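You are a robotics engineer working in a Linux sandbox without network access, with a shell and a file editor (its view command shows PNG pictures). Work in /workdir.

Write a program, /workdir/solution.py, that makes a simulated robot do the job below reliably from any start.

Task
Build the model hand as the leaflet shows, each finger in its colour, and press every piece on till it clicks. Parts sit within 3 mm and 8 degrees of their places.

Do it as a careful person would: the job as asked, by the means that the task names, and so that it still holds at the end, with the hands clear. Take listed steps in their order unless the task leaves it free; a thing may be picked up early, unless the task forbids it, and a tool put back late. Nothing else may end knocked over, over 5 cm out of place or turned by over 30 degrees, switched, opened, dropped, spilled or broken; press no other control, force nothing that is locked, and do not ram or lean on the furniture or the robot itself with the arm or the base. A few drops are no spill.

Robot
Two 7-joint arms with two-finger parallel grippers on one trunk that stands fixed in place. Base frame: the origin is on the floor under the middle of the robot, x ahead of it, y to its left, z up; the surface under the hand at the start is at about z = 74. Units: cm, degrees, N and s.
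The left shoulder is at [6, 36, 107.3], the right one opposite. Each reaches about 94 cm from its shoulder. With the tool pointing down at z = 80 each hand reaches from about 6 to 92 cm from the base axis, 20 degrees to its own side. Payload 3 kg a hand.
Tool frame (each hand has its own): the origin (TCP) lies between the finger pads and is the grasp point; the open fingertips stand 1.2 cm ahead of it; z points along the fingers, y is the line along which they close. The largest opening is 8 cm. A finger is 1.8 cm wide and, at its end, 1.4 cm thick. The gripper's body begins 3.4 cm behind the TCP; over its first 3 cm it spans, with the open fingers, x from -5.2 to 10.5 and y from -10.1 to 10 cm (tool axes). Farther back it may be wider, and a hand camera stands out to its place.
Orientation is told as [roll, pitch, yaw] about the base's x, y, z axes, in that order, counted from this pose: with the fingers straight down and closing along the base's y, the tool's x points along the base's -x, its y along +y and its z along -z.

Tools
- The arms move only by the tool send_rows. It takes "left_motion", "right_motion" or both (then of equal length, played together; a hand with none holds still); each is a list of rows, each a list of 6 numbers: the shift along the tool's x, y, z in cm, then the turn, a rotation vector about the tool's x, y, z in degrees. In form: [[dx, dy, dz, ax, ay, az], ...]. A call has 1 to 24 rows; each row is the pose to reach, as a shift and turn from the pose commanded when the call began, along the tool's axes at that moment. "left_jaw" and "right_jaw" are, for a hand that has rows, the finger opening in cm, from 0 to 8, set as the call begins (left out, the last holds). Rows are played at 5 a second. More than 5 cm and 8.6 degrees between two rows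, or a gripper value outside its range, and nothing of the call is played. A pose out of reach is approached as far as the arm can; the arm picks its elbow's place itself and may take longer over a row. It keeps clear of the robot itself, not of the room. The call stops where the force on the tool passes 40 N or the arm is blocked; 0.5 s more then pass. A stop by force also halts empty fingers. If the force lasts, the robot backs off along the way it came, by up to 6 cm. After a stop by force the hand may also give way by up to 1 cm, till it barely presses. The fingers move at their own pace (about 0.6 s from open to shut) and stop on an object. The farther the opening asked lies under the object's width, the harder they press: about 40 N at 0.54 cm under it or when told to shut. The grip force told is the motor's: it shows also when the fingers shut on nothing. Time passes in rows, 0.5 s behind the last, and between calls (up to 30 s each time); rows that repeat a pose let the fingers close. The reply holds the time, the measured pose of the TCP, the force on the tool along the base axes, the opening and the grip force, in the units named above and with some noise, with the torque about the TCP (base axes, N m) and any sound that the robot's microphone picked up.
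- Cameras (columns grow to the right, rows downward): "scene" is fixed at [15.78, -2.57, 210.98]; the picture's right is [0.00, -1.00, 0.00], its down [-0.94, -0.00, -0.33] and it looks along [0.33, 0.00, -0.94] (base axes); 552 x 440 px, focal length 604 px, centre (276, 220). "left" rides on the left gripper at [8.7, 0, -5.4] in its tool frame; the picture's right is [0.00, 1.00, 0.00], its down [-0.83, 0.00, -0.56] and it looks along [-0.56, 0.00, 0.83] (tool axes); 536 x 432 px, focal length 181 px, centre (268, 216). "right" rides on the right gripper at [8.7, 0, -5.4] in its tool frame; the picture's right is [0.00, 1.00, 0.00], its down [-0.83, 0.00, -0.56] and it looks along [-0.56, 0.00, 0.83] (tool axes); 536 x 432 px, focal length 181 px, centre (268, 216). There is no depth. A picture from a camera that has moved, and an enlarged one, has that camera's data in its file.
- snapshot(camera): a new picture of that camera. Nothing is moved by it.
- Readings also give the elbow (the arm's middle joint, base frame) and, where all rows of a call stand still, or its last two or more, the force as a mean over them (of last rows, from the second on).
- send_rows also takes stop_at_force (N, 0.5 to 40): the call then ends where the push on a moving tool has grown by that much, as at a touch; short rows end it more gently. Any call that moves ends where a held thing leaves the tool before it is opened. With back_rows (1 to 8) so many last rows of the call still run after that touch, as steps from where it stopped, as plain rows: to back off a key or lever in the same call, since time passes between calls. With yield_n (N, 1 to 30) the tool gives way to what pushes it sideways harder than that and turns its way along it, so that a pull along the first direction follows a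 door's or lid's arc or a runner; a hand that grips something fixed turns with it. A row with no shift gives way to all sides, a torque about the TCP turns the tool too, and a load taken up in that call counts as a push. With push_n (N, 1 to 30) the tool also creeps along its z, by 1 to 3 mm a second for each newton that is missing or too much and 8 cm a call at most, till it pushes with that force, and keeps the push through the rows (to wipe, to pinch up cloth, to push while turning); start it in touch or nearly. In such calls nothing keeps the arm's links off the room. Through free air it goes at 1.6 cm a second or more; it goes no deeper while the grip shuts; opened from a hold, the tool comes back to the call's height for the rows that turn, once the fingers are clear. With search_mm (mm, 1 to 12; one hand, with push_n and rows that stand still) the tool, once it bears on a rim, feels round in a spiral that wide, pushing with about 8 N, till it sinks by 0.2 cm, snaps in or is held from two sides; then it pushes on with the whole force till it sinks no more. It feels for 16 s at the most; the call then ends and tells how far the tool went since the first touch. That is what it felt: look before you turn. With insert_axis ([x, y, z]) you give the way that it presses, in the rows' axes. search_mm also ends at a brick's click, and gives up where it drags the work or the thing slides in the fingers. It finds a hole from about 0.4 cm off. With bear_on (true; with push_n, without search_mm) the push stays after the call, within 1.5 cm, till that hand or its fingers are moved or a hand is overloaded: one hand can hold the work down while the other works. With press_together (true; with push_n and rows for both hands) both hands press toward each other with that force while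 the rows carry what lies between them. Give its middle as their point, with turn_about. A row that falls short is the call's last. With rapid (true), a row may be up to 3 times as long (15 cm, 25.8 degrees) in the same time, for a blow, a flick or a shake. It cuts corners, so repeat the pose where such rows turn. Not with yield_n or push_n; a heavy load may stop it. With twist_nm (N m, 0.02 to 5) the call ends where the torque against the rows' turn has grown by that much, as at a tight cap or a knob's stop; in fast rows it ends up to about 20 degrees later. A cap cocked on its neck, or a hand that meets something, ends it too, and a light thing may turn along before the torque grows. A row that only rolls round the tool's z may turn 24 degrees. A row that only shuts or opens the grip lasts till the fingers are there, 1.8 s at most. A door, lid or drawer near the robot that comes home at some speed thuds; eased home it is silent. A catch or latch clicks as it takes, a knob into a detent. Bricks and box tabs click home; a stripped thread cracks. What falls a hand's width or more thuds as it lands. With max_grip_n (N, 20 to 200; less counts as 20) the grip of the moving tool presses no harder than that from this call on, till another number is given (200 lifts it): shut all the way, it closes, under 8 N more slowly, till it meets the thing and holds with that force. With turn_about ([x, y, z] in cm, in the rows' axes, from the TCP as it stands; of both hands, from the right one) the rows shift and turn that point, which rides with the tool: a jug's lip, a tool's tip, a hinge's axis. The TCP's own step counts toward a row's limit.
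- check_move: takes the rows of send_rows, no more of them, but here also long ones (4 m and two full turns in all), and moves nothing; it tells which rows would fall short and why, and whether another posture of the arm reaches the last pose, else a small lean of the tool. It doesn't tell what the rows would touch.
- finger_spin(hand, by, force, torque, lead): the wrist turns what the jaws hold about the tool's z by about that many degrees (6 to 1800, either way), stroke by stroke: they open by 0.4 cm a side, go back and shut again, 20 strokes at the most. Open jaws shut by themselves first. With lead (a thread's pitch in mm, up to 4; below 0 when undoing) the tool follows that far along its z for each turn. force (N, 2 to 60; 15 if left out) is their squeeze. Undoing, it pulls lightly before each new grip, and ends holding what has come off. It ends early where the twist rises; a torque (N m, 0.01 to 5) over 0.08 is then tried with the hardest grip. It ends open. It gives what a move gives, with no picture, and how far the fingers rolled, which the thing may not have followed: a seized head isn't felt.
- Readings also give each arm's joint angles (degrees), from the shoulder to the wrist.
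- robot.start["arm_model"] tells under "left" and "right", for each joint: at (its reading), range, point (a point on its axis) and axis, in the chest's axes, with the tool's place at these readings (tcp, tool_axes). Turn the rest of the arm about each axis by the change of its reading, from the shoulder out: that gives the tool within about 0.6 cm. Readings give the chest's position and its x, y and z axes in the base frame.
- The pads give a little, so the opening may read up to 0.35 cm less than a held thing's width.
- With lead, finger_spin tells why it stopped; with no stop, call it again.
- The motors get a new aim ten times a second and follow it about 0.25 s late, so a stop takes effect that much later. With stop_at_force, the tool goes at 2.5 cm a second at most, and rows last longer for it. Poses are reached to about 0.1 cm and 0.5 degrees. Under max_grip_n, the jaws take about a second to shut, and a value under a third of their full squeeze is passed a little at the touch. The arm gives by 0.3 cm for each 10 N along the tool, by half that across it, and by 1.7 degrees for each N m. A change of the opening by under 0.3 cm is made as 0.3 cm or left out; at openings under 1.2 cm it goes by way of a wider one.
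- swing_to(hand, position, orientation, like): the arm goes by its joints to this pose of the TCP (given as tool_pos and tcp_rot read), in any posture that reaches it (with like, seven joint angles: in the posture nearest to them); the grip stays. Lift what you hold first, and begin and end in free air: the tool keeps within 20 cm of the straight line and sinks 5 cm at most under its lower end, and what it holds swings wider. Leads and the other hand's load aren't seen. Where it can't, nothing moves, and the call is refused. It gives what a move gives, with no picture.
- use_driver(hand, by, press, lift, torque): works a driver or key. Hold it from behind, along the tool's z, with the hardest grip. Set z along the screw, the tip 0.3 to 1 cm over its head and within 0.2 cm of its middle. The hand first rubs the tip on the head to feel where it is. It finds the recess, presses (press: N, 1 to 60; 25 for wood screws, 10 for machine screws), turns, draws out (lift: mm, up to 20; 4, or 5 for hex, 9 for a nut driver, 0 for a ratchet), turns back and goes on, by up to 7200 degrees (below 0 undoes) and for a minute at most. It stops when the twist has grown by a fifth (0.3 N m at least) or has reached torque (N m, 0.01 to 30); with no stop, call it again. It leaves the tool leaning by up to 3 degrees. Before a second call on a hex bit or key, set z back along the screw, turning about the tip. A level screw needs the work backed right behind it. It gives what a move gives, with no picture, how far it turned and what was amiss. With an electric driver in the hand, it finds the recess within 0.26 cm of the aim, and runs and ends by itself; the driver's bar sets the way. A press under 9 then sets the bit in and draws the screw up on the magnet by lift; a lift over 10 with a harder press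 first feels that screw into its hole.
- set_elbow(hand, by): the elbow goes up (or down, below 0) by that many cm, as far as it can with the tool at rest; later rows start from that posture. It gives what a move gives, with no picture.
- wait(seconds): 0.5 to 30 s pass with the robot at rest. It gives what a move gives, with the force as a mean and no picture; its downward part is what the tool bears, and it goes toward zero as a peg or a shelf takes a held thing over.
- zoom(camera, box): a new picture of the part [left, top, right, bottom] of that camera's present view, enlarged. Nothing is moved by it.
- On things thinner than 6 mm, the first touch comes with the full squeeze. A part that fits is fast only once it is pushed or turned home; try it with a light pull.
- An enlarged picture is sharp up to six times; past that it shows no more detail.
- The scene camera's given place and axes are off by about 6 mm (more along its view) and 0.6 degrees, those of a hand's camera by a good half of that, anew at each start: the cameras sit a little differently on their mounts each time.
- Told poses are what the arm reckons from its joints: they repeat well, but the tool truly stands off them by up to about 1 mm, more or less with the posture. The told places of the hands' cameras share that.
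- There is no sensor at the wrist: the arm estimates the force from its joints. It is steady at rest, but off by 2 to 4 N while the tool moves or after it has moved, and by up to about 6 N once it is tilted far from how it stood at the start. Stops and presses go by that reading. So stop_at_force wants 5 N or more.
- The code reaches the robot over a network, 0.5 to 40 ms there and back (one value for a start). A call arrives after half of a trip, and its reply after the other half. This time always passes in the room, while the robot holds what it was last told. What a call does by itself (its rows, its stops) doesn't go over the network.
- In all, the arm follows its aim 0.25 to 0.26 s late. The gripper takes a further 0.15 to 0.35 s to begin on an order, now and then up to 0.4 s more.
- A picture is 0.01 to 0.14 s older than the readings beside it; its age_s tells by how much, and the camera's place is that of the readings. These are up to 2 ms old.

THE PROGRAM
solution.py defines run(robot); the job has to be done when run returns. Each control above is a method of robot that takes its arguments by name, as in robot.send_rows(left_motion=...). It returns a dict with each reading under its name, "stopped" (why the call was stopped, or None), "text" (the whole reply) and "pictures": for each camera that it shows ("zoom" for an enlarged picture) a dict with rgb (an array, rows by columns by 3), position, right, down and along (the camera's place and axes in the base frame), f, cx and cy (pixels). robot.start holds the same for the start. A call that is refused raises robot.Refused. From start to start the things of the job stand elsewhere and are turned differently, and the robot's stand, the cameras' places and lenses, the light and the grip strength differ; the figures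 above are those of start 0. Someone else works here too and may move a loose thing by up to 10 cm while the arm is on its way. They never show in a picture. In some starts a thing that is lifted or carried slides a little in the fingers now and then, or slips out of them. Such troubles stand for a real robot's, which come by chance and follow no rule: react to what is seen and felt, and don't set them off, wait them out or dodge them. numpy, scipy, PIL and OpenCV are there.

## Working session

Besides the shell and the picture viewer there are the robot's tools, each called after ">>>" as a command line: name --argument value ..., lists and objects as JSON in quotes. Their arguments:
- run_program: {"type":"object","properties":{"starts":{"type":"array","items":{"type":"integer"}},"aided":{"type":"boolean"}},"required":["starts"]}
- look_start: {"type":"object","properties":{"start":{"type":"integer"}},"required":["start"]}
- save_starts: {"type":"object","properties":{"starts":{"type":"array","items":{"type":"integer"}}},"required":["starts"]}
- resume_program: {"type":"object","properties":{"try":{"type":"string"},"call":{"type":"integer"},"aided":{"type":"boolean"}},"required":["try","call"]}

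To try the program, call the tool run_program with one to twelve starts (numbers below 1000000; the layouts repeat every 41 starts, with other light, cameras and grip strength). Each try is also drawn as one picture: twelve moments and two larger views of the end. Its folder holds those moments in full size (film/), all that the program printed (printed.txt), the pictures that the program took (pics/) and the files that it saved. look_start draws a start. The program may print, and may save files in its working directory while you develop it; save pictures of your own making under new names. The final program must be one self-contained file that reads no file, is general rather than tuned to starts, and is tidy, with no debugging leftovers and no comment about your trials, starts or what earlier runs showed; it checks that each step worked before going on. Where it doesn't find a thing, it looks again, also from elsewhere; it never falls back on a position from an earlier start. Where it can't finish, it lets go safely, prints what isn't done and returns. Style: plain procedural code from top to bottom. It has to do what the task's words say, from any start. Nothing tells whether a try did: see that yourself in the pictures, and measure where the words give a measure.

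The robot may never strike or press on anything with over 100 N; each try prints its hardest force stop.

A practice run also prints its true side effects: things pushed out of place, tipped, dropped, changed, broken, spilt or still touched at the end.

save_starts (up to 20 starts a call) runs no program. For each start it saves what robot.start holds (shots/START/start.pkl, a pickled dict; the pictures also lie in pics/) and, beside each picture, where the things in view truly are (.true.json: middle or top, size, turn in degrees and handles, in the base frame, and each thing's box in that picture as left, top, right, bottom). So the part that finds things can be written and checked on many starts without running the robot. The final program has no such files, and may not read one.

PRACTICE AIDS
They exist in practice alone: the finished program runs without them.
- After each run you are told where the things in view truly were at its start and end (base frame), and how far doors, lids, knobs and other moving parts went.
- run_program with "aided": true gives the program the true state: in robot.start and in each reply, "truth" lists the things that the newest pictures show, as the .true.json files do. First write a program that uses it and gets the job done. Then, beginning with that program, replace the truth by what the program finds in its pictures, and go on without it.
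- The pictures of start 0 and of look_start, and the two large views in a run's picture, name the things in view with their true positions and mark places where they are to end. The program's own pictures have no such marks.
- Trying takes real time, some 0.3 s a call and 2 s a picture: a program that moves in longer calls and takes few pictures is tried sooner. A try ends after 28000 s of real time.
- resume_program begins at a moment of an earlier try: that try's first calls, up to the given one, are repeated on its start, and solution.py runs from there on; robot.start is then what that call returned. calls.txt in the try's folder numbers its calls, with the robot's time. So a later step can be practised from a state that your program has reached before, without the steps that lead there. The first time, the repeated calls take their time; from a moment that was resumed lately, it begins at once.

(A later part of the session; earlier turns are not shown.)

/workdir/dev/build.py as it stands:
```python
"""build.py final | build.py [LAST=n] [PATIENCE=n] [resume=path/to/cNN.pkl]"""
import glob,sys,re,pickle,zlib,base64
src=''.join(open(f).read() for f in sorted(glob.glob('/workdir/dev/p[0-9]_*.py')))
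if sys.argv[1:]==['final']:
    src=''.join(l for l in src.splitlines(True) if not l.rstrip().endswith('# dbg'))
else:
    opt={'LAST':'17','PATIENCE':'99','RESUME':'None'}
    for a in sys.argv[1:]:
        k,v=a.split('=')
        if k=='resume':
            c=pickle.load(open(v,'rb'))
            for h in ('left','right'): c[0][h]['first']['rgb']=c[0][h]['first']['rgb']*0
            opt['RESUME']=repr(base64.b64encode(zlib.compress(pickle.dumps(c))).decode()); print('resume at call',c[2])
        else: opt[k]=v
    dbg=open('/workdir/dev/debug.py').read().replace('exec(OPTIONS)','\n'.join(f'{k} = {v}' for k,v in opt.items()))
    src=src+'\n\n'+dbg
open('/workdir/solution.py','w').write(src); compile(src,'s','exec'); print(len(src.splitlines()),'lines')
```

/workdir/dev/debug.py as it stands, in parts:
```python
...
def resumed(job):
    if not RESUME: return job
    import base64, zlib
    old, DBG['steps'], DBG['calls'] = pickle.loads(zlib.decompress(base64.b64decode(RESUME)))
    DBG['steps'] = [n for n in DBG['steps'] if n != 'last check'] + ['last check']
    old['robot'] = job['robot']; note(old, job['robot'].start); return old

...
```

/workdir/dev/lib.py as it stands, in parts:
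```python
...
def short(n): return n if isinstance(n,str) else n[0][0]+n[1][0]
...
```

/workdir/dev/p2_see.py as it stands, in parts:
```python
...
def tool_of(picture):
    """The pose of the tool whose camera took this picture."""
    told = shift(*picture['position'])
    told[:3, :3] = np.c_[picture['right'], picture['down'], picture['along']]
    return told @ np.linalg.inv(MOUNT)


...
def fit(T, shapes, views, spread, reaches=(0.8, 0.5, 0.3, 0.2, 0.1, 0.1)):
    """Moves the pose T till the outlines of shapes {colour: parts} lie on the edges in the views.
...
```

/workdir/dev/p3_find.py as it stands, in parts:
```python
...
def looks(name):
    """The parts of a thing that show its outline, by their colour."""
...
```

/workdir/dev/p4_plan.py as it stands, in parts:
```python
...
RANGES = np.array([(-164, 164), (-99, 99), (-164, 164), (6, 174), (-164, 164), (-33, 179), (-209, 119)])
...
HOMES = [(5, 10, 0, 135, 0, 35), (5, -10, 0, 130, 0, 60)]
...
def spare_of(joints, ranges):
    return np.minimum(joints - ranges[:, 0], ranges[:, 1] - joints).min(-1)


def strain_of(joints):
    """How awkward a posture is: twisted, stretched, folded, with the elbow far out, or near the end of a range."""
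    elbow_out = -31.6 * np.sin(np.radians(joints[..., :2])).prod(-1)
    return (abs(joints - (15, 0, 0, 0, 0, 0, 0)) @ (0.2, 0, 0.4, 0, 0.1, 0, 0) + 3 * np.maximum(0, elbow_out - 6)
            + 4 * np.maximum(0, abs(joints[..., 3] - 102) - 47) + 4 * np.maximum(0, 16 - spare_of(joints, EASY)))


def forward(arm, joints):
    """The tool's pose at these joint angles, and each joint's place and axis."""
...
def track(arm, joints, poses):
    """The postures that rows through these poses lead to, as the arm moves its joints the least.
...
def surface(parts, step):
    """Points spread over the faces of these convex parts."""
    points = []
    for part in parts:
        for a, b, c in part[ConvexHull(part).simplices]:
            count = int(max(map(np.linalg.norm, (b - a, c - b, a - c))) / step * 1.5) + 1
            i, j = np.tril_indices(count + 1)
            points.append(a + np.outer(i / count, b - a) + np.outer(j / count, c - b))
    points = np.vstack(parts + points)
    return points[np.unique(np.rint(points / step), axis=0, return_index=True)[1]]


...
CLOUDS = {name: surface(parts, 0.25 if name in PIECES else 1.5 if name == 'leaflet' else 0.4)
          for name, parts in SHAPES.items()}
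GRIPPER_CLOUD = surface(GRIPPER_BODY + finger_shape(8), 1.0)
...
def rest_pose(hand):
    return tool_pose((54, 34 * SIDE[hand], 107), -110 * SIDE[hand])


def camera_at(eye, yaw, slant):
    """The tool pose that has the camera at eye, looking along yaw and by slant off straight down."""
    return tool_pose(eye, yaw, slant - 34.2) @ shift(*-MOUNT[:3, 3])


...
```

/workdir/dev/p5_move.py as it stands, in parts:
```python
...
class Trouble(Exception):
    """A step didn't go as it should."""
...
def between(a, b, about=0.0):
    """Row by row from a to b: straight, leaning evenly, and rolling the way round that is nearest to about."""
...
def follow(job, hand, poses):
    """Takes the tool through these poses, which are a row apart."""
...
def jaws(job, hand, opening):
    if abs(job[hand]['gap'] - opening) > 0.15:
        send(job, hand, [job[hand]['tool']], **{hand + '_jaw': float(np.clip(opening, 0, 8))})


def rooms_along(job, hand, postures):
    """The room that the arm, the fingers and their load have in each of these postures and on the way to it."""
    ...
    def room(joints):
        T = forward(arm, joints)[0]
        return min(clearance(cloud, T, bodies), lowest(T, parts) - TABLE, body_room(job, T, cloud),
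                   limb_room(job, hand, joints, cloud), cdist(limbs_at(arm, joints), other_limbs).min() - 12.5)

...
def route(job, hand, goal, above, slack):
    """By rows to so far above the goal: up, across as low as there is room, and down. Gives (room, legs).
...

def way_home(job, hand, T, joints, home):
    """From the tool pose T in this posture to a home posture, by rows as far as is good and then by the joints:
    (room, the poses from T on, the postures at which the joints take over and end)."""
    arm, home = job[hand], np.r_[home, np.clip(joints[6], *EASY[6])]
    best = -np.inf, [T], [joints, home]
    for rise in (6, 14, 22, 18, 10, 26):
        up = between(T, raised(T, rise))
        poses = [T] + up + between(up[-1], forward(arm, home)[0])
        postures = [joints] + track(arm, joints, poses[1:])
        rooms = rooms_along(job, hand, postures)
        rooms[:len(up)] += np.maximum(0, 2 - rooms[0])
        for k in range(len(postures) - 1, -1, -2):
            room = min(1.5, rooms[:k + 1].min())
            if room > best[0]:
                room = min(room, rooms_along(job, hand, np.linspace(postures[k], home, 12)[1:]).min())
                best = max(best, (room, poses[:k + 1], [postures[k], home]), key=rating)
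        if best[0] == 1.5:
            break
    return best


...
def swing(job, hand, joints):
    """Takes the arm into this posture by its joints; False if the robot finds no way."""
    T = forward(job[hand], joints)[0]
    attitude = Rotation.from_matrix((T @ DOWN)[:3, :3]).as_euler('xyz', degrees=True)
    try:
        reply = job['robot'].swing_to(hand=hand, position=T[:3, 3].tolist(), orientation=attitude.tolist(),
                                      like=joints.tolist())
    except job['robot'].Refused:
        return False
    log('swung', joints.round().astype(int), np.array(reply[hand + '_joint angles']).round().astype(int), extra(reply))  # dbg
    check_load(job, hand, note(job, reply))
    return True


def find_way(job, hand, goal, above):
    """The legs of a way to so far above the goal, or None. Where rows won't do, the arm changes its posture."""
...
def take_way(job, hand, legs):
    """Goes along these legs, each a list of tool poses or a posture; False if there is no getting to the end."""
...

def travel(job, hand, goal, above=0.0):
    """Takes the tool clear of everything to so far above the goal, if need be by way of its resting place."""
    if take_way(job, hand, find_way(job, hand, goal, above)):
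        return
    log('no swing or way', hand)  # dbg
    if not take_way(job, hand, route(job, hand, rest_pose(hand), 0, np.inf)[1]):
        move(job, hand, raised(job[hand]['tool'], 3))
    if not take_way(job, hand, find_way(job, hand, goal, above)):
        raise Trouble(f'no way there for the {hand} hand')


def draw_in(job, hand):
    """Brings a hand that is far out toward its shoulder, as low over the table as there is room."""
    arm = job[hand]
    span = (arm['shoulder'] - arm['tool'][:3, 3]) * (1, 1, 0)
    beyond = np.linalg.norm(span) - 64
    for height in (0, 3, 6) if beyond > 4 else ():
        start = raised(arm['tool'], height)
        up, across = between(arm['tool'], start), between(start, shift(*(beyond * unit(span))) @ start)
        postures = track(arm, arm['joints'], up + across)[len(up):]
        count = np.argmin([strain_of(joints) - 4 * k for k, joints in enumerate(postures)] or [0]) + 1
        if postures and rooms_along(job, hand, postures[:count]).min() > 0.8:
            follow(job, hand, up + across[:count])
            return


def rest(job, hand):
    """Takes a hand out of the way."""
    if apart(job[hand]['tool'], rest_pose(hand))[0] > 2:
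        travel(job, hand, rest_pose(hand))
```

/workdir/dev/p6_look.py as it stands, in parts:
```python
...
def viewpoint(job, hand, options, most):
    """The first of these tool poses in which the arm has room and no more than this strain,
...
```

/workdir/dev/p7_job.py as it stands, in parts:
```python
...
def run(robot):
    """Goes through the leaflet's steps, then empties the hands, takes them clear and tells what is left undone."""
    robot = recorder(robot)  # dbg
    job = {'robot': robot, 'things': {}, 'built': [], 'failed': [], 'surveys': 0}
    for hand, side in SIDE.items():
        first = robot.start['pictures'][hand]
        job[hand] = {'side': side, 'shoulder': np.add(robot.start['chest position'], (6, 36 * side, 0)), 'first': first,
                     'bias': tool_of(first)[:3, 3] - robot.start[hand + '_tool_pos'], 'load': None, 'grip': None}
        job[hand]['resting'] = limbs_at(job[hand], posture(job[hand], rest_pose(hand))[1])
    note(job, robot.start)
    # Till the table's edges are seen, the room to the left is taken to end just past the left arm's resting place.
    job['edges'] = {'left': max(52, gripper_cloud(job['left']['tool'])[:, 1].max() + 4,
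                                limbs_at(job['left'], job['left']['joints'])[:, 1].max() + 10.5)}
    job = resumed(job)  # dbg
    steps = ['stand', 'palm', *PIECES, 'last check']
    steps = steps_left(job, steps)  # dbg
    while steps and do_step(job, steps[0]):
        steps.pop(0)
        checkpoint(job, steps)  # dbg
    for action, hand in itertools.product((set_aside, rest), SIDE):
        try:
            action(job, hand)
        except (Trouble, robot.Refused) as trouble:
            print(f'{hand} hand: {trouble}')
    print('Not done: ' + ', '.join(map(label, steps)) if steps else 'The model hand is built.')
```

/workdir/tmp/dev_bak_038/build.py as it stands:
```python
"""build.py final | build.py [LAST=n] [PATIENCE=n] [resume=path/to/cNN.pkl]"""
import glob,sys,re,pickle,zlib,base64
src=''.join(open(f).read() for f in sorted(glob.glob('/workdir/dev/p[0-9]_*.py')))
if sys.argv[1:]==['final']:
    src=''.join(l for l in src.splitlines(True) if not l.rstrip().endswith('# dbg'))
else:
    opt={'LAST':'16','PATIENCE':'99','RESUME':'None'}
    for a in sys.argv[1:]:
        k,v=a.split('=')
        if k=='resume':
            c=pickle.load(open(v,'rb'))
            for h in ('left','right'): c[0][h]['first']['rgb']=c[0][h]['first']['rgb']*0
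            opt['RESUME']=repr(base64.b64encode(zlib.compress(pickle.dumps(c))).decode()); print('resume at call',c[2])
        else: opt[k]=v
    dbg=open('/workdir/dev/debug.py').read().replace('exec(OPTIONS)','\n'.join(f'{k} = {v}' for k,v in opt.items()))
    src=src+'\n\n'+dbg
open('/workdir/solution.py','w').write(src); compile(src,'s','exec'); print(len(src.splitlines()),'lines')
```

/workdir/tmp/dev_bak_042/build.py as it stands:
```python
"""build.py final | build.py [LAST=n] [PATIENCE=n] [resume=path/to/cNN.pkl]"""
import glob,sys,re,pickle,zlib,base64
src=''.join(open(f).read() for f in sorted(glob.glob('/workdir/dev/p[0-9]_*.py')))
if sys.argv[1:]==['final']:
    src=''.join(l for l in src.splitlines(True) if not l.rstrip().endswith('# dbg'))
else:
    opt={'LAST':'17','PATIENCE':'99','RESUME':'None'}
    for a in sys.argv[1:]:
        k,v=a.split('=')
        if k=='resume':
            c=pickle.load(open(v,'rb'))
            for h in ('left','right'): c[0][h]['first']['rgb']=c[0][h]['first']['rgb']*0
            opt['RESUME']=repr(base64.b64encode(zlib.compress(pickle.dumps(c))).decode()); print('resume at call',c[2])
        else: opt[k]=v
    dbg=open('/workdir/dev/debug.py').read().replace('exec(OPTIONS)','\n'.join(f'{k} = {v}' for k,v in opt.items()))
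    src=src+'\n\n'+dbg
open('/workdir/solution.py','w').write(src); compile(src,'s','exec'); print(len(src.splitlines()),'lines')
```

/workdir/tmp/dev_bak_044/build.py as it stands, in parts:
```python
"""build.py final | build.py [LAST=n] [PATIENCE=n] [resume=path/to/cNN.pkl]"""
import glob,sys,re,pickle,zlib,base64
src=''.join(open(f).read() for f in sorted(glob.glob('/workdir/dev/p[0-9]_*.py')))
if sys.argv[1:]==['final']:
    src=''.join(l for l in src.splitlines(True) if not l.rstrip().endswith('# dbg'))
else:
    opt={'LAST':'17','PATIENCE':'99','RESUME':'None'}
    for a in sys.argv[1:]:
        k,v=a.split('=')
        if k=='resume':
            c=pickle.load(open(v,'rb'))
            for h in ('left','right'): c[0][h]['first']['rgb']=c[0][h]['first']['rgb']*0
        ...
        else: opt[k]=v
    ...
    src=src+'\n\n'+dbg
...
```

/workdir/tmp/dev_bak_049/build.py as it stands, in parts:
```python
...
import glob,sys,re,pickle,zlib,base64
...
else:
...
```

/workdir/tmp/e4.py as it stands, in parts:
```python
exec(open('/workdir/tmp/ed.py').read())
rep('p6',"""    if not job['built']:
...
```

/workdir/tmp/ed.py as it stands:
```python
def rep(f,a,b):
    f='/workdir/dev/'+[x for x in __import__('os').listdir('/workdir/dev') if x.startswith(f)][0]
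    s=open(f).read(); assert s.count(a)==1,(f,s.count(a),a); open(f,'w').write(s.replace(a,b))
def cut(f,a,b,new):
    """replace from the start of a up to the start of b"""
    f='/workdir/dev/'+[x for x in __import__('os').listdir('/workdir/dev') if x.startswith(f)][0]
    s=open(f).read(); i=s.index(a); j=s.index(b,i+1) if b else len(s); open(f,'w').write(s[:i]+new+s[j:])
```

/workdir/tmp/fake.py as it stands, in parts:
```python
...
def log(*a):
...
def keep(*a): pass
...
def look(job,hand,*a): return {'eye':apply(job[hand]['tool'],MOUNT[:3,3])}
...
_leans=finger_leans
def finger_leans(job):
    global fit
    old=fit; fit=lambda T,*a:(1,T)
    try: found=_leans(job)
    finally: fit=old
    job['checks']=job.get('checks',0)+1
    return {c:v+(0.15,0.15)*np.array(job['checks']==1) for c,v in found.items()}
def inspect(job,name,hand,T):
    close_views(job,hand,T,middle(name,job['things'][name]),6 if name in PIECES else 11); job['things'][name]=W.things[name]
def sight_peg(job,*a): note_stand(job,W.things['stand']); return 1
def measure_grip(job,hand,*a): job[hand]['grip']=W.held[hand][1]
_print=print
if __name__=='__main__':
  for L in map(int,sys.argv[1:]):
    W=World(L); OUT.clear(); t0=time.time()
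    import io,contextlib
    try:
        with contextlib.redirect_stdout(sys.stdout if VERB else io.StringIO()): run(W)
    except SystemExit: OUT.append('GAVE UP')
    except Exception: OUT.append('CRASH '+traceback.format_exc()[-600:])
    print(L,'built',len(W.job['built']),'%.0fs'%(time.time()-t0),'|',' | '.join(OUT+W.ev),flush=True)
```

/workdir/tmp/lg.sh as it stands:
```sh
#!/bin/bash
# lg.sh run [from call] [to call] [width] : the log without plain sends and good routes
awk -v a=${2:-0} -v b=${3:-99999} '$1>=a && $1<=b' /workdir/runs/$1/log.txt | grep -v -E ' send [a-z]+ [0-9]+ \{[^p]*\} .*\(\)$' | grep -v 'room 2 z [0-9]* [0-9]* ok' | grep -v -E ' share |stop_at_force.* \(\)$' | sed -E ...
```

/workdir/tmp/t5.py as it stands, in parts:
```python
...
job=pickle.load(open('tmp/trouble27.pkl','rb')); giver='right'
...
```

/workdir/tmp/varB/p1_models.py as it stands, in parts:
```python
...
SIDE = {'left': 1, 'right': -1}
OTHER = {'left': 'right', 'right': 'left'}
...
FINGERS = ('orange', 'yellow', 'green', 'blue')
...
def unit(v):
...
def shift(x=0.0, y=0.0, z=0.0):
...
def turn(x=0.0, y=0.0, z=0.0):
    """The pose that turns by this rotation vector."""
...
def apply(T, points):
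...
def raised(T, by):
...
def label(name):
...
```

```bash
cd /workdir; bash tmp/lg.sh 052_start689 230 330 250 | grep -v route; sed -n 1,191p dev/p1_models.py
```

```text
234 t327 r540 inspected (yellow knuckle) 1.00 [0.06 2.29] ((yk [59.74 -20.59 75.85] 21 90 err [0.04 0.01 0.05] 21.00 90))
234 t327 r542 plan (yellow knuckle) 334.20 (right (-39 -35) 4.65)
241 t336 r551 picked (yellow knuckle) 0.09 1.82 3.25
242 t337 r553 seat (yellow knuckle) 28.34 (180 55)
248 t349 r579 sight 0.64 [0. -0.11 0.07] [-0. -0.01 0.04] ((stand [47.92 -8.11 77.87] 0 0 err [0.02 -0.11 0.07] 0.00 0))
253 t354 r589 sight 0.75 [-0.06 0.04 0.02] [0.01 -0. -0.01] ((stand [47.86 -8.07 77.82] 0 0 err [-0.04 -0.07 0.02] 0.00 0))
253 t354 r589 grip (yellow knuckle) 0.75 1 [-0.41 0. -0.28] [0.01 0.19 -0. ] ((yk [46.72 -7.98 93.99] -89 0 err [0.02 -0.08 -0.21] -92.00 0))
255 t358 r596 send right 9 {stop_at_force:12} [47.37 -8.05 90.32] off [0.92 0.5 ] 1.82 [11 37 17 96 14 98 -156] ( touch8
255 t358 r596 lowered 0 0 [0.05 0.04 0.37]
256 t360 r601 send right 8 {push_n:22 insert_axis:(0.82 -0.00 0.57)} [47.38 -8.05 90.28] off [0.04 0.2 ] 1.82 [11 37 17 96 14 98 -156] ()
257 t362 r607 send right 8 {push_n:30 insert_axis:(0.82 -0.00 0.57)} [47.38 -8.05 90.27] off [0.01 0.1 ] 1.82 [11 37 17 96 14 99 -156] ()
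257 t362 r607 pressed (yellow knuckle) (180 55) [0.06 0.04 0.32] False
258 t363 r609 seat (yellow knuckle) 106.99 (180 55)
263 t366 r616 sight 0.62 [0. -0.04 0.05] [0. -0.02 -0.02] ((stand [47.87 -8.15 77.85] 0 0 err [-0.03 -0.15 0.05] 0.00 0))
267 t368 r621 sight 0.75 [0.04 0.1 0.03] [-0.01 -0. -0.01] ((stand [47.91 -8.05 77.83] 0 0 err [0.01 -0.05 0.03] 0.00 0))
267 t368 r621 grip (yellow knuckle) 0.79 1 [-0.06 0. -0.05] [0. 0.16 0.01] ((yk [46.69 -8.1 93.53] -90 0 err [-0.01 -0.1 -0.07] -93.00 0))
269 t371 r629 send right 9 {stop_at_force:12} [47.36 -8.06 90.35] off [1.04 0.32] 1.82 [10 37 18 97 13 98 -155] ( touch8
269 t371 r629 lowered 0 0 [-0. 0.06 0.48]
270 t374 r634 send right 8 {push_n:22 insert_axis:(0.82 -0.00 0.57)} [47.37 -8.06 90.3 ] off [0.05 0.24] 1.82 [10 37 18 96 13 98 -155] ()
271 t376 r639 send right 8 {push_n:30 insert_axis:(0.82 -0.00 0.57)} [47.4 -8.06 90.27] off [0.04 0.12] 1.82 [10 37 18 96 13 98 -155] ()
271 t376 r639 pressed (yellow knuckle) (180 55) [0.04 0.06 0.4 ] False
272 t377 r641 TROUBLE (yellow knuckle) it doesn't click home
272 t377 r641 press_on:1873 < add_part:1912 < do_step:1969
274 t379 r647 aside (yellow knuckle) ([50.78 -38.89 75.6 ] (107 -35))
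279 t390 r668 send right 3 {stop_at_force:8} [50.82 -38.87 75.57] off [0.05 0.25] 1.82 [-1 26 2 138 -84 34 -27] ( touch3
306 t410 r714 surveyed {near:26.50 left:63.75 right:-57.00} ((leaflet [87. 12. 77.8] 0 0) (long board [72.09 27.58 77.8 ] 79 0) (short board [63.75 -25.06 77.8 ] 88 0) (rack [81.4 -20.08 77.8 ] 90 0) (om [72.87 -6.1 74.87] 213 90 err [0.07 -0.1 -0.03
306 t410 r714 plan (yellow knuckle) 10.07 (right (107 -45) 3.28)
312 t422 r727 inspected (yellow knuckle) 1.00 [0.13 9.88] ((yk [50.38 -37.36 74.95] 197 90 err [-0.02 0.04 0.05] -163.00 90))
312 t422 r727 plan (yellow knuckle) 9.73 (right (107 -45) 3.31)
319 t429 r736 picked (yellow knuckle) 0.05 1.78 1.91
320 t430 r738 seat (yellow knuckle) 17.85 (180 45)
325 t439 r754 sight 0.73 [-0. -0.03 0.1 ] [-0. -0. 0.05] ((stand [48.04 -8.11 77.9 ] 0 0 err [0.14 -0.11 0.1 ] 0.00 0))
329 t442 r761 sight 0.76 [-0.17 0.03 0.05] [0.01 -0. -0.01] ((stand [47.87 -8.08 77.85] 0 0 err [-0.03 -0.08 0.05] 0.00 0))
329 t442 r761 grip (yellow knuckle) 0.82 1 [0.13 0. 0.09] [-0. -0.28 -0.01] ((yk [46.85 -8. 93.31] 118 0 err [-0.05 -0.1 -0.09] -92.00 1))
"""Builds the model hand: palm on the stand, then thumb, knuckles, middle joints and tips.

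Units are cm and degrees. A pose is a 4 x 4 matrix, a shape a list of convex
parts (arrays of corners), and a cloud an array of points on surfaces.
"""
import itertools

import cv2
import numpy as np
from scipy import ndimage
from scipy.optimize import linear_sum_assignment
from scipy.spatial import ConvexHull, cKDTree
from scipy.spatial.distance import cdist
from scipy.spatial.transform import Rotation

# ---------------------------------------------------------------- the kit

TABLE = 74.0
SIDE = {'left': 1, 'right': -1}
OTHER = {'left': 'right', 'right': 'left'}

# (colour, kind): radius, length of the body, radius of the peg on top; in the leaflet's order.
PIECES = {
    ('red', 'knuckle'): (1.10, 3.0, 0.375), ('red', 'tip'): (1.00, 3.0, 0),
    ('orange', 'knuckle'): (0.98, 3.6, 0.375), ('yellow', 'knuckle'): (0.98, 4.0, 0.375),
    ('green', 'knuckle'): (0.98, 3.7, 0.375), ('blue', 'knuckle'): (0.93, 3.0, 0.375),
    ('orange', 'middle'): (0.90, 2.3, 0.3), ('yellow', 'middle'): (0.90, 2.6, 0.3),
    ('green', 'middle'): (0.90, 2.4, 0.3), ('blue', 'middle'): (0.85, 2.0, 0.3),
    ('orange', 'tip'): (0.83, 2.4, 0), ('yellow', 'tip'): (0.83, 2.5, 0),
    ('green', 'tip'): (0.83, 2.4, 0), ('blue', 'tip'): (0.78, 2.2, 0),
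}
FINGERS = ('orange', 'yellow', 'green', 'blue')
PEG = 0.9
# The palm's frame: origin under the wrist, x from the thumb to the little finger, z up.
PALM_PEGS = {'red': (-6.8, 3.6), 'orange': (-3.45, 8.3), 'yellow': (-1.15, 8.6),
             'green': (1.15, 8.3), 'blue': (3.45, 7.6)}
PALM_FACES = [
    [(-2.4, 0), (2.45, 0), (3.9, 1.8), (4.25, 2.55), (4.6, 7.6), (-4.6, 7.6), (-4.6, 0.75)],
    [(-4.5, 0.7), (-7.7, 2.5), (-7.9, 2.75), (-8.0, 3.6), (-4.5, 3.6)],
    [(-5.4, 3.55), (-4.6, 4.6), (-4.0, 4.6), (-4.0, 3.55)],
    [(-4.6, 7.0), (-4.6, 8.3), (2.3, 8.3), (2.3, 7.0)],
    [(-2.3, 8.0), (-2.3, 8.6), (0, 8.6), (0, 8.0)],
]
PALM_MIDDLE = np.array([-0.7, 0, 4.5])
STUMP_TOP = 6.2


# ---------------------------------------------------------------- poses and shapes

def rating(pair):
    """Fits and plans come as (rating, result), rated by a fit's quality or a plan's effort."""
    return pair[0]


def unit(v):
    return np.asarray(v, float) / np.linalg.norm(v)


def heading(v):
    return np.degrees(np.arctan2(v[1], v[0]))


def wrap(angle):
    return (angle + 180) % 360 - 180


def shift(x=0.0, y=0.0, z=0.0):
    T = np.eye(4)
    T[:3, 3] = x, y, z
    return T


def turn(x=0.0, y=0.0, z=0.0):
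    """The pose that turns by this rotation vector."""
    T = np.eye(4)
    T[:3, :3] = cv2.Rodrigues(np.radians([x, y, z], dtype=float))[0]
    return T


def turn_of(T):
    return Rotation.from_matrix(T[:3, :3]).as_rotvec(degrees=True)


def turning(a, b):
    """The smallest turn that takes the direction a to b."""
    return turn(*Rotation.align_vectors(b, a)[0].as_rotvec(degrees=True))


def apart(a, b):
    """The distance and the angle between two poses."""
    return np.linalg.norm(a[:3, 3] - b[:3, 3]), np.linalg.norm(turn_of(np.linalg.inv(a) @ b))


def apply(T, points):
    return np.asarray(points) @ T[:3, :3].T + T[:3, 3]


def placed(T, shape):
    return [apply(T, part) for part in shape]


def lowest(T, parts):
    return apply(T, np.vstack(parts))[:, 2].min()


def raised(T, by):
    return shift(z=by) @ T


DOWN = turn(y=180)


def tool_pose(point, yaw, pitch=0.0):
    """Fingers closing level; with pitch > 0 they point along yaw, the camera underneath."""
    return shift(*point) @ turn(z=yaw) @ turn(y=-pitch) @ DOWN


def box(x0, x1, y0, y1, z0, z1):
    return np.array([(x, y, z) for x in (x0, x1) for y in (y0, y1) for z in (z0, z1)], float)


def turned(profile, x=0.0, y=0.0):
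    """A round convex part with an upright axis, from its (height, radius) profile."""
    a = np.radians(np.arange(0, 360, 18))
    return np.vstack([np.c_[x + r * np.cos(a), y + r * np.sin(a), z + 0 * a] for z, r in profile])


def peg(x, z, radius, length=PEG):
    return turned([(z - 0.3, radius), (z + length - 0.1, radius), (z + length, radius - 0.1)], x)


def piece_shape(radius, length, peg_radius):
    """A finger piece, its socket at the origin and its axis along z."""
    foot = [(0, 0.87 * radius), (0.2, radius)]
    if not peg_radius:
        dome = [(length - radius + radius * np.sin(a), radius * np.cos(a)) for a in np.radians(range(0, 91, 15))]
        return [turned(foot + dome)]
    waist = length / 2
    return [turned(foot + [(waist + 0.05, 0.9 * radius)]),
            turned([(waist - 0.05, 0.9 * radius), (length - 0.4, radius), (length, 0.85 * radius)]),
            peg(0, length, peg_radius)]


SHAPES = {name: piece_shape(*sizes) for name, sizes in PIECES.items()}
SHAPES['palm'] = ([np.array([(x, y, z) for x, z in face for y in (-1.2, 1.2)]) for face in PALM_FACES]
                  + [peg(x, z, 0.45) for x, z in PALM_PEGS.values()])
# The stand has the palm's axes: the thick peg is on the thumb's side, at -x.
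STAND_BASE = [box(-7, 7, -5, 5, 0, 2)]
STUMP = [np.vstack([turned([(2, 1)]) * (3.0, 2.1, 1), turned([(STUMP_TOP, 1)]) * (2.4, 1.5, 1)]),
         peg(-1, STUMP_TOP, 0.6, 1.4), peg(1, STUMP_TOP, 0.4, 1.4)]
SHAPES['stand'] = STAND_BASE + STUMP
# What else stands on the table: two dowel boards, the palm's rack and the leaflet on its easel.
for name, half, pins in (('long board', 10.5, (-7.5, -2.5, 2.5, 7.5)), ('short board', 8.0, (-5, 0, 5))):
    SHAPES[name] = [box(-half, half, -5.25, 5.25, 0, 0.9)]
    SHAPES[name] += [peg(x, 0.9, 0.3) + (0, y, 0) for x in pins for y in (-2.8, 2.8)]
SHAPES['rack'] = [box(-4.8, 4.8, -3.5, 3.5, 0, 0.8), box(-4.5, 4.5, 1.3, 2.1, 0, 3.2),
                  box(-4.5, 4.5, -2.1, -1.3, 0, 3.2)]
SHAPES['leaflet'] = [np.vstack([box(0, 19, -21, 21, 0, 0), box(12.5, 15.5, -21, 21, 27, 27)])]


def label(name):
    return name if isinstance(name, str) else ' '.join(name)


def places(stand):
    """Where each part belongs with the stand at this pose."""
    found = {'stand': stand, 'palm': stand @ shift(z=STUMP_TOP)}
    tops = {colour: found['palm'] @ shift(x, 0, z) for colour, (x, z) in PALM_PEGS.items()}
    for name, (_, length, _) in PIECES.items():
        found[name] = tops[name[0]]
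        tops[name[0]] = found[name] @ shift(z=length)
    return found


SHAPES['model'] = [part for name, T in places(np.eye(4)).items() for part in placed(T, SHAPES[name])]


def finger_shape(gap, sweep=0.0):
    """Both fingers in the tool frame; sweep adds the room that each crosses as it shuts."""
    inner, outer = gap / 2 - sweep, gap / 2
    finger = np.vstack([box(-0.9, 0.9, inner, outer + 1.4, 1.2, 1.2), box(-1.05, 1.05, inner, outer + 2.6, -3.4, -3.4)])
    return [finger, finger * (1, -1, 1)]


GRIPPER_BODY = [box(-1.9, 1.9, -10.1, 10.1, -9.5, -3.4), box(-5.2, -1.9, -1.6, 1.6, -8.5, -5.0),
                box(7.5, 11.0, -1.8, 1.8, -8.7, -5.1), box(1.9, 9.0, -1.2, 1.2, -10.5, -7.0),
                box(-4.4, 4.4, -4.4, 4.4, -16.0, -10.5)]
# The dark pads at the widest opening, and the camera's nominal mount, in the tool frame.
PAD = np.array([(0.74, 5.0, 1.08), (0.71, 4, 1.11), (-0.56, 4, 1.12), (-0.85, 4, 0.59), (-0.85, 4, -0.55),
                (-0.86, 4.85, -0.55), (0.74, 5.0, -0.49)])
MOUNT = shift(8.651, 0, -5.323) @ turn(y=-34.22) @ turn(z=90)
```

```bash
cd /workdir; cp -r dev tmp/dev_bak_052; cat > tmp/l3.py <<'E'
exec(open('/workdir/dev/lib.py').read())
arm={'side':1,'shoulder':np.array([6,36,107.3])}
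for q,h in (([26,21,-28,138,-115,-2,-46],-35),([-6,43,42,100,116,-30,31],68),([-6,40,42,98,124,-32,24],24),([10,31,17,91,163,-33,-8],-8),([6,22,20,95,164,-33,-9],-9),([-32,34,47,117,110,-27,35],55),([19,-13,8,158,125,-3,61],61)):
  for home in HOMES:
    q=np.array(q,float); hm=np.r_[home,h]
    line=[forward(arm,x)[0] for x in np.linspace(q,hm,12)]
    poses=[T for a,b in zip(line,line[1:]) for T in between(a,b)]
    P=track(arm,q,poses); print(q,len(poses),len(P),P and P[-1].round(), min(T[2,3] for T in poses).round())
print(np.unique(CLOUDS['palm'][(CLOUDS['palm'][:,2]>8.2)&(abs(CLOUDS['palm'][:,1])>1.1)][:,[0,2]].round(2),axis=0).tolist())
E
python tmp/l3.py
```

```text
[  26.   21.  -28.  138. -115.   -2.  -46.] 27 27 [ 16.  10. -11. 135.   3.  35. -37.] 82.0
[  26.   21.  -28.  138. -115.   -2.  -46.] 32 32 [ 34. -11. -27. 130.  -6.  60. -30.] 82.0
[ -6.  43.  42. 100. 116. -30.  31.] 22 10 [-28.  52.  63.  96. 106. -29. -18.] 87.0
[ -6.  43.  42. 100. 116. -30.  31.] 27 12 [-30.  51.  72.  93. 106. -29. -15.] 88.0
[ -6.  40.  42.  98. 124. -32.  24.] 33 16 [-30.  51.  66.  96. 106. -30. -43.] 90.0
[ -6.  40.  42.  98. 124. -32.  24.] 32 13 [-33.  51.  76.  92. 106. -30. -36.] 91.0
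[ 10.  31.  17.  91. 163. -33.  -8.] 34 20 [-38.  48.  68.  93. 117. -33. -89.] 90.0
[ 10.  31.  17.  91. 163. -33.  -8.] 42 22 [-44.  49.  86.  89. 113. -31. -75.] 96.0
[  6.  22.  20.  95. 164. -33.  -9.] 38 21 [-42.  47.  73.  95. 116. -33. -89.] 90.0
[  6.  22.  20.  95. 164. -33.  -9.] 42 22 [-49.  47.  91.  93. 110. -31. -73.] 103.0
[-32.  34.  47. 117. 110. -27.  35.] 22 9 [-44.  47.  64. 108. 104. -27. -15.] 88.0
[-32.  34.  47. 117. 110. -27.  35.] 30 11 [-49.  47.  73. 106. 105. -28. -12.] 88.0
[ 19. -13.   8. 158. 125.  -3.  61.] 22 22 [ 15.  10. -10. 135.   3.  35.  59.] 90.0
[ 19. -13.   8. 158. 125.  -3.  61.] 31 31 [  7. -10.  -2. 130.  -0.  60.  61.] 94.0
[[-4.6, 8.3], [-4.09, 8.2], [-3.86, 8.3], [-3.61, 8.3], [-3.58, 8.2], [-3.32, 8.2], [-3.12, 8.3], [-2.81, 8.2], [-2.63, 8.3], [-2.3, 8.6], [-2.04, 8.2], [-1.89, 8.3], [-1.79, 8.2], [-1.64, 8.3], [-1.28, 8.2], [-1.15, 8.3], [-0.77, 8.2], [-0.66, 8.3], [-0.51, 8.2], [-0.41, 8.3], [0.0, 8.6], [0.26, 8.2], [0.57, 8.3], [0.77, 8.2], [0.82, 8.3], [1.02, 8.2], [1.31, 8.3], [1.53, 8.2], [1.56, 8.3], [2.04, 8.2], [2.05, 8.3], [2.3, 8.3]]
```

```bash
cd /workdir; cat >> tmp/sw.py <<'E'
exec(open('/workdir/dev/lib.py').read())
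def meas(hand,a,b):
    arm={'side':SIDE[hand],'shoulder':np.array([6,36*SIDE[hand],107.3])}
    P=np.array([forward(arm,x)[0][:3,3] for x in np.linspace(np.array(a,float),b,25)])
    L=np.linspace(P[0],P[-1],100)
    return round(min(P[0,2],P[-1,2])-P[:,2].min(),1), round(cdist(P,L).min(1).max(),1), P[0].round(), P[-1].round()
print('----')
seen=set()
for f,h,q,t,_ in bad:
    if tuple(q//4) in seen: continue
    seen.add(tuple(q//4)); print('BAD',q,meas(h,q,np.array(t[1:t.index(']')].split(),float)))
M=[(meas(h,q,np.array(t.split(),float)),h,q,t,f) for f,h,q,t in ok]
for m in sorted(M,key=lambda m:-m[0][0])[:12]: print('OK sink',m)
for m in sorted(M,key=lambda m:-m[0][1])[:6]: print('OK dev',m)
E
python tmp/sw.py | sed -n '/^----/,$p' | cut -c1-260
```

```text
----
BAD [  26   21  -28  138 -115   -2  -46] (np.float64(0.0), np.float64(4.1), array([51., 32., 81.]), array([57., 32., 90.]))
BAD [  25   21  -27  137 -117   -2  -45] (np.float64(0.0), np.float64(4.2), array([52., 32., 81.]), array([57., 32., 90.]))
BAD [ -6  43  42 100 116 -30  31] (np.float64(0.0), np.float64(9.4), array([64., 14., 87.]), array([57., 32., 90.]))
BAD [ -6  40  42  98 124 -32  24] (np.float64(0.0), np.float64(10.3), array([64., 14., 90.]), array([57., 32., 90.]))
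BAD [ -3  36  37  95 137 -33  13] (np.float64(0.0), np.float64(12.1), array([64., 14., 93.]), array([57., 32., 90.]))
BAD [ 10  31  17  91 163 -33  -8] (np.float64(0.0), np.float64(15.4), array([64., 14., 96.]), array([57., 32., 90.]))
BAD [  9  30  17  91 163 -33  -9] (np.float64(0.0), np.float64(15.1), array([64., 15., 97.]), array([57., 32., 90.]))
BAD [  8  29  18  92 163 -33  -8] (np.float64(0.0), np.float64(15.1), array([64., 15., 97.]), array([57., 32., 90.]))
BAD [  8  27  18  93 163 -33  -8] (np.float64(0.0), np.float64(15.0), array([64., 15., 98.]), array([57., 32., 90.]))
BAD [  7  24  19  94 164 -33  -9] (np.float64(0.0), np.float64(14.9), array([ 63.,  15., 101.]), array([57., 32., 90.]))
BAD [  6  24  20  94 164 -33  -9] (np.float64(0.0), np.float64(14.8), array([ 63.,  15., 101.]), array([57., 32., 90.]))
BAD [  6  22  20  95 164 -33  -9] (np.float64(0.0), np.float64(14.8), array([ 63.,  15., 102.]), array([57., 32., 90.]))
OK sink ((np.float64(12.0), np.float64(15.0), array([ 57., -31.,  90.]), array([ 57., -32.,  90.])), 'right', array([ 84,  57, -83, 129,  67,  65, -28]), '5 10 0 135 0 35 16', 'runs/050_start633/log.txt')
OK sink ((np.float64(10.7), np.float64(13.2), array([ 57., -32.,  90.]), array([ 57., -32.,  90.])), 'right', array([ 83,  51, -81, 130,  63,  60,  14]), '5 10 0 135 0 35 54', 'runs/033_start82/log.txt')
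OK sink ((np.float64(9.9), np.float64(12.0), array([ 57., -31.,  90.]), array([ 57., -32.,  90.])), 'right', array([ 83,  48, -80, 130,  60,  58,  14]), '5 10 0 135 0 35 54', 'runs/050_start577/log.txt')
OK sink ((np.float64(9.2), np.float64(10.8), array([ 57., -31.,  90.]), array([ 57., -32.,  90.])), 'right', array([ 82,  45, -78, 130,  57,  55, -67]), '5 10 0 135 0 35 -29', 'runs/050_start639/log.txt')
OK sink ((np.float64(8.6), np.float64(10.2), array([ 57., -31.,  90.]), array([ 57., -31.,  90.])), 'right', array([   1,   10,    4,  135,   -1,   35, -193]), '-72 44 78 131 -56 54 -156', 'runs/048_start534/log.txt')
OK sink ((np.float64(8.1), np.float64(9.6), array([ 57., -31.,  90.]), array([ 57., -31.,  89.])), 'right', array([   1,   10,    4,  135,   -1,   35, -193]), '-71 43 77 131 -56 54 -157', 'runs/042_start288/log.txt')
OK sink ((np.float64(8.0), np.float64(9.1), array([57., 32., 90.]), array([62., 17., 89.])), 'left', array([   5,   10,    0,  135,    0,   35, -128]), '-50 46 67 124 -62 37 -106', 'runs/034_start95/log.txt')
OK sink ((np.float64(7.7), np.float64(8.9), array([ 57., -31.,  89.]), array([ 57., -32.,  90.])), 'right', array([  80,   39,  -75,  131,   52,   51, -192]), '5 10 0 135 0 35 -157', 'runs/049_start588/log.txt')
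OK sink ((np.float64(7.4), np.float64(8.5), array([ 57., -32.,  90.]), array([ 57., -32.,  90.])), 'right', array([   5,   10,    0,  135,    0,   35, -188]), '-70 38 75 131 -51 50 -154', 'runs/048_start537/log.txt')
OK sink ((np.float64(7.0), np.float64(8.0), array([60., 22., 89.]), array([57., 32., 90.])), 'left', array([ -55,   40,   68,  128,  -54,   39, -104]), '5 10 0 135 0 35 -128', 'runs/034_start95/log.txt')
OK sink ((np.float64(6.9), np.float64(7.9), array([ 57., -32.,  89.]), array([ 57., -32.,  90.])), 'right', array([ 79,  36, -74, 132,  49,  49,   8]), '5 10 0 135 0 35 41', 'runs/038_start223/log.txt')
OK sink ((np.float64(6.2), np.float64(7.1), array([ 57., -31.,  89.]), array([ 57., -32.,  90.])), 'right', array([ 78,  34, -72, 132,  46,  47, -46]), '5 10 0 135 0 35 -14', 'runs/050_start632/log.txt')
OK dev ((np.float64(0.0), np.float64(15.5), array([ 57., -32.,  90.]), array([ 44., -34.,  97.])), 'right', array([  7,  10,  -2, 135,   1,  35,  54]), '77 -23 -59 147 130 -29 13', 'runs/052_start672/log.txt')
OK dev ((np.float64(0.0), np.float64(15.4), array([ 57., -31.,  90.]), array([ 44., -33.,  97.])), 'right', array([ 10,  10,  -4, 135,   1,  35,  54]), '78 -23 -59 147 130 -29 13', 'runs/042_start303/log.txt')
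OK dev ((np.float64(0.0), np.float64(15.2), array([ 57., -32.,  90.]), array([ 43., -34.,  97.])), 'right', array([  7,  10,  -2, 135,   0,  35,  52]), '76 -22 -58 147 131 -29 11', 'runs/048_start549/log.txt')
OK dev ((np.float64(12.0), np.float64(15.0), array([ 57., -31.,  90.]), array([ 57., -32.,  90.])), 'right', array([ 84,  57, -83, 129,  67,  65, -28]), '5 10 0 135 0 35 16', 'runs/050_start633/log.txt')
OK dev ((np.float64(10.7), np.float64(13.2), array([ 57., -32.,  90.]), array([ 57., -32.,  90.])), 'right', array([ 83,  51, -81, 130,  63,  60,  14]), '5 10 0 135 0 35 54', 'runs/033_start82/log.txt')
OK dev ((np.float64(9.9), np.float64(12.0), array([ 57., -31.,  90.]), array([ 57., -32.,  90.])), 'right', array([ 83,  48, -80, 130,  60,  58,  14]), '5 10 0 135 0 35 54', 'runs/050_start577/log.txt')
```

```bash
cd /workdir; python - <<'E'
exec(open('/workdir/tmp/ed.py').read())
rep('p4','''    points = np.vstack(parts + points)
''','''    points = np.vstack(points)
    points = np.vstack(parts + [points[np.argsort(-points[:, 2])]])
''')
rep('p4','''    """Points spread over the faces of these convex parts."""''','''    """Points spread over the faces of these convex parts: of each small cube a corner, or else its highest."""''')
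rep('p5','''            room = min(1.5, rooms[:k + 1].min())
''','''            room = min(1.5, rooms[:k + 1].min(), swing_room(arm, postures[k]))
''')
rep('p5','''def way_home(job, hand, T, joints, home):''','''def swing_room(arm, joints):
    """A posture counts as tight for a swing if a joint is near its end, or if one was refused from about there."""
    refused = any(abs(joints - other).max() < 12 for other in arm['refused'])
    return -0.25 if refused else spare_of(joints, RANGES) / 4 - 1


def way_home(job, hand, T, joints, home):''')
rep('p5','''    except job['robot'].Refused:
        return False
''','''    except job['robot'].Refused:
        job[hand]['refused'].append(job[hand]['joints'])
        return False
''')
cut('p5','def travel(','def draw_in(','''def ease(job, hand):
    """Takes the tool a little way, by the shift or turn that eases the arm's posture most and has room."""
    arm, best = job[hand], (np.inf, [])
    for axis in np.vstack([np.eye(3), -np.eye(3)]):
        for step in (shift(*(5 * axis)), turn(*(15 * axis))):
            poses = between(arm['tool'], raised(arm['tool'], 2) @ step)
            postures = track(arm, arm['joints'], poses)
            if len(postures) == len(poses) and rooms_along(job, hand, postures).min() > 0:
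                best = min(best, (strain_of(postures[-1]), poses), key=rating)
    follow(job, hand, best[1] or between(arm['tool'], raised(arm['tool'], 2)))


def travel(job, hand, goal, above=0.0):
    """Takes the tool clear of everything to so far above the goal, if need be by way of its resting place."""
    for _ in range(4):
        if take_way(job, hand, find_way(job, hand, goal, above)):
            return
        log('no swing or way', hand)  # dbg
        if not take_way(job, hand, route(job, hand, rest_pose(hand), 0, np.inf)[1]):
            ease(job, hand)
    raise Trouble(f'no way there for the {hand} hand')


''')
rep('p7','''                     'bias': tool_of(first)[:3, 3] - robot.start[hand + '_tool_pos'], 'load': None, 'grip': None}''','''                     'bias': tool_of(first)[:3, 3] - robot.start[hand + '_tool_pos'],
                     'load': None, 'grip': None, 'refused': []}''')
cut('p6','def finger_leans(','def measure_grip(','''def finger_leans(job):
    """How far each finger's tip stands off its place, by the line from knuckle to tip in views from either side."""
    things, sights = job['things'], {colour: [] for colour in FINGERS}
    point = apply(things['palm'], (0, 0, 12.6))
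    for hand, side in SIDE.items():
        rest(job, OTHER[hand])
        options = [camera_at(point + apply(turn(z=side * bearing), (distance, 0, 3)), side * bearing + 180 + off, 62)
                   for distance in (24, 20) for bearing in (55, 48, 62) for off in (0, -8, 8)]
        travel(job, hand, viewpoint(job, hand, options, 40))
        jaws(job, hand, 8)
        view = look(job, hand, point, 9)
        keep('model', [view], job['site'], hand)  # dbg
        for colour in FINGERS:
            across = unit(np.cross(things[colour, 'tip'][:3, 3] - view['eye'], (0, 0, 1)))
            spread, offsets = np.r_[2 * abs(across[:2]) + 0.01, 1, 0.01, 0.01, 0.01], []
            for name in ((colour, 'knuckle'), (colour, 'tip')):
                quality, T = fit(things[name], looks(name), [view], spread)
                log('lean', name, quality)  # dbg
                if quality < 0.25:
                    raise Trouble(f"the {label(name)} doesn't show in its place")
                offsets.append(across @ (T - things[name])[:3, 3])
            sights[colour].append((across[:2], 4 / 3 * (offsets[1] - offsets[0])))
    return {colour: np.linalg.solve(*zip(*pairs)) for colour, pairs in sights.items()}


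''')
s=open('/workdir/dev/debug.py').read()
s=s.replace("old['robot'] = job['robot'];","[old[h].setdefault('refused', []) for h in SIDE]; old['robot'] = job['robot'];")
open('/workdir/dev/debug.py','w').write(s)
E
cat > tmp/l4.py <<'E'
exec(open('/workdir/dev/lib.py').read())
print({short(k):len(v) for k,v in CLOUDS.items()},len(GRIPPER_CLOUD))
print(np.unique(CLOUDS['palm'][(CLOUDS['palm'][:,2]>8.2)&(CLOUDS['palm'][:,1]>0.99)].round(2),axis=0).tolist())
E
python tmp/l4.py; SRC=/workdir/tmp/dev_bak_052 python tmp/l4.py | head -1; grep -n "'load': None\|refused" tmp/fake.py dev/lib.py | cut -c1-120
python dev/build.py LAST=6 resume=runs/052_start664/c04.pkl
```

```text
{'rk': 581, 'rt': 427, 'ok': 605, 'yk': 641, 'gk': 638, 'bk': 487, 'om': 381, 'ym': 405, 'gm': 381, 'bm': 313, 'ot': 262, 'yt': 282, 'gt': 262, 'bt': 238, 'palm': 1932, 'stand': 2937, 'long board': 3122, 'short board': 2428, 'rack': 1748, 'leaflet': 1946, 'model': 6725} 1027
[[-4.6, 1.2, 8.3], [-3.86, 1.03, 8.3], [-3.61, 1.11, 8.3], [-3.37, 1.2, 8.3], [-2.81, 1.2, 8.3], [-2.3, 1.2, 8.6], [-1.95, 1.02, 8.6], [-1.53, 1.2, 8.2], [-1.42, 1.02, 8.6], [-1.28, 1.2, 8.2], [-1.28, 1.2, 8.6], [-0.88, 1.2, 8.6], [-0.35, 1.02, 8.6], [0.0, 1.2, 8.6], [0.57, 1.03, 8.3], [0.77, 1.2, 8.3], [1.07, 1.11, 8.3], [1.53, 1.2, 8.3], [2.04, 1.2, 8.3], [2.3, 1.2, 8.3]]
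{'rk': 581, 'rt': 427, 'ok': 605, 'yk': 641, 'gk': 638, 'bk': 487, 'om': 381, 'ym': 405, 'gm': 381, 'bm': 313, 'ot': 262, 'yt': 282, 'gt': 262, 'bt': 238, 'palm': 1932, 'stand': 2937, 'long board': 3122, 'short board': 2428, 'rack': 1748, 'leaflet': 1946, 'model': 6725} 1027
resume at call 142
2114 lines
```

>>> resume_program --try "052_start664" --call 142 --aided true

```text
start 664: the program ran to its end; ended at 331 s after 82 calls; force stops 0; side effects: none; picture: runs/053_start664/film.png
truly, at the start (base frame, cm): wrist stand middle [62.7, -4.0, 77.8], turned 2.0 degrees; printed palm middle [73.1, -26.6, 79.3], turned -90.0 degrees; red knuckle joint middle [54.6, 20.6, 75.0], turned 81.0 degrees; red finger tip middle [55.3, 27.4, 74.9], turned 108.0 degrees; orange knuckle joint middle [66.8, 9.1, 75.8], turned -111.0 degrees; orange finger joint middle [50.0, -20.1, 75.8], turned -13.0 degrees; orange finger tip middle [37.3, 12.2, 74.8], turned 147.0 degrees; yellow knuckle joint middle [69.1, -38.5, 74.9], turned -61.0 degrees; yellow finger joint middle [77.1, 22.4, 74.9], turned -23.0 degrees; yellow finger tip middle [83.5, -28.6, 74.8], turned -14.0 degrees; green knuckle joint middle [66.7, -14.2, 74.9], turned 75.0 degrees; green finger joint middle [77.0, 11.9, 74.9], turned 109.0 degrees; green finger tip middle [71.0, 30.4, 74.8], turned 4.0 degrees; blue knuckle joint middle [85.3, -19.2, 74.9], turned 172.0 degrees; blue finger joint middle [54.8, 8.6, 74.8], turned -58.0 degrees; blue finger tip middle [66.2, 20.6, 75.6], turned 132.0 degrees
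truly, at the end (base frame, cm): wrist stand middle [48.1, -4.1, 77.8], turned 0.0 degrees; printed palm middle [46.4, -4.1, 85.0], turned 0.0 degrees; red knuckle joint middle [41.3, -4.1, 85.8], turned 93.0 degrees; red finger tip middle [41.3, -4.1, 88.3], turned 90.0 degrees; orange knuckle joint middle [44.6, -4.1, 90.8], turned -82.0 degrees; orange finger joint middle [50.0, -20.1, 75.8], turned -13.0 degrees; orange finger tip middle [37.3, 12.2, 74.8], turned 147.0 degrees; yellow knuckle joint middle [47.0, -4.1, 91.3], turned -90.0 degrees; yellow finger joint middle [77.1, 22.4, 74.9], turned -23.0 degrees; yellow finger tip middle [83.5, -28.6, 74.8], turned -14.0 degrees; green knuckle joint middle [66.7, -14.2, 74.9], turned 75.0 degrees; green finger joint middle [77.0, 11.9, 74.9], turned 109.0 degrees; green finger tip middle [71.0, 30.4, 74.8], turned 4.0 degrees; blue knuckle joint middle [85.3, -19.2, 74.9], turned 172.0 degrees; blue finger joint middle [54.8, 8.6, 74.8], turned -58.0 degrees; blue finger tip middle [66.2, 20.6, 75.6], turned 132.0 degrees
The model hand is built.
```

```bash
cd /workdir; sed -E 's/ +/ /g; s/\[ /[/g' runs/053_start664/log.txt | sed -n '/picked (orange/,/pressed/p' | cut -c1-220 | head -30; python dev/build.py LAST=5 resume=runs/052_start664/t180.pkl
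```

```text
162 t236 r226 picked (orange knuckle) 0.03 1.81 1.96
163 t236 r228 send left 2 {} [66.09 9.27 79.61] off [0.04 0.1 ] 1.81 [37 44 -5 99 123 -4 69] ()
163 t236 r228 seat (orange knuckle) 13.55 (-174 55)
163 t236 r228 route left roll 28 room -0.30 z 125 1 [1 37 39 95 122 -30 51]
163 t236 r228 route left roll -332 room -0.30 z 125 1 [1 37 39 95 122 -30 51]
163 t236 r228 detour left 1.50
163 t236 r228 swing left 1.50 [45.42 -4.12 91.38] ([5 10 0 135 0 35 69] [5 10 0 135 0 35 -146] [24 11 -19 135 6 35 -151])
164 t238 r231 send left 5 {} [65.56 10.5 85.81] off [0.03 0.2 ] 1.81 [9 40 27 101 112 -21 60] ()
165 t238 r232 REFUSED swing_to it found no way there; nothing moved
165 t238 r232 no swing or way left
165 t238 r232 route left roll 97 room -0.30 z 123 1 [2 39 36 99 117 -26 52]
165 t238 r232 route left roll -263 room -0.30 z 123 1 [2 39 36 99 117 -26 52]
166 t240 r234 send left 3 {} [61.81 12.47 85.09] off [0.03 0.1 ] 1.81 [31 31 2 114 114 -8 69] ()
166 t240 r234 route left roll 33 room -0.30 z 123 1 ()
166 t240 r234 route left roll -327 room -0.30 z 123 1 ()
166 t240 r234 detour left 1.50
166 t240 r234 swing left 1.50 [45.42 -4.12 91.38] ([5 10 0 135 0 35 69] [5 10 0 135 0 35 -146] [24 11 -19 135 6 35 -151])
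167 t241 r236 send left 2 {} [61.83 12.49 85.08] off [0.03 0. ] 1.81 [31 31 2 114 114 -8 69] ()
168 t241 r237 REFUSED swing_to it found no way there; nothing moved
168 t241 r237 no swing or way left
168 t241 r237 route left roll 97 room -0.30 z 123 1 ()
168 t241 r237 route left roll -263 room -0.30 z 123 1 ()
169 t243 r239 send left 4 {} [61.82 12.54 87.11] off [0.06 0.22] 1.81 [9 24 19 124 80 6 95] ()
169 t243 r239 route left roll 38 room -0.30 z 125 1 [12 19 15 127 70 8 107]
169 t243 r240 route left roll -322 room 2 z 87 1 ok
171 t248 r249 send left 24 {} [54.84 5.4 91.15] off [0.04 0.34] 1.81 [10 19 18 120 21 44 24] ()
172 t254 r258 send left 24 {} [47.84 -1.7 95.16] off [0.05 0.08] 1.81 [-2 36 40 98 10 84 -91] ()
173 t256 r262 send left 9 {} [45.43 -4.1 96.58] off [0.03 0.35] 1.81 [-5 47 50 90 7 95 -128] ()
174 t256 r264 sight 0.33 [-0.07 0.04 0.02] [-0. -0.01 0.04] ((stand [48.07 -4.14 77.82] 0 0 err [-0.03 -0.04 0.02] 0.00 0))
174 t256 r264 route right roll -20 room 2 z 94 1 ok
resume at call 180
2114 lines
```

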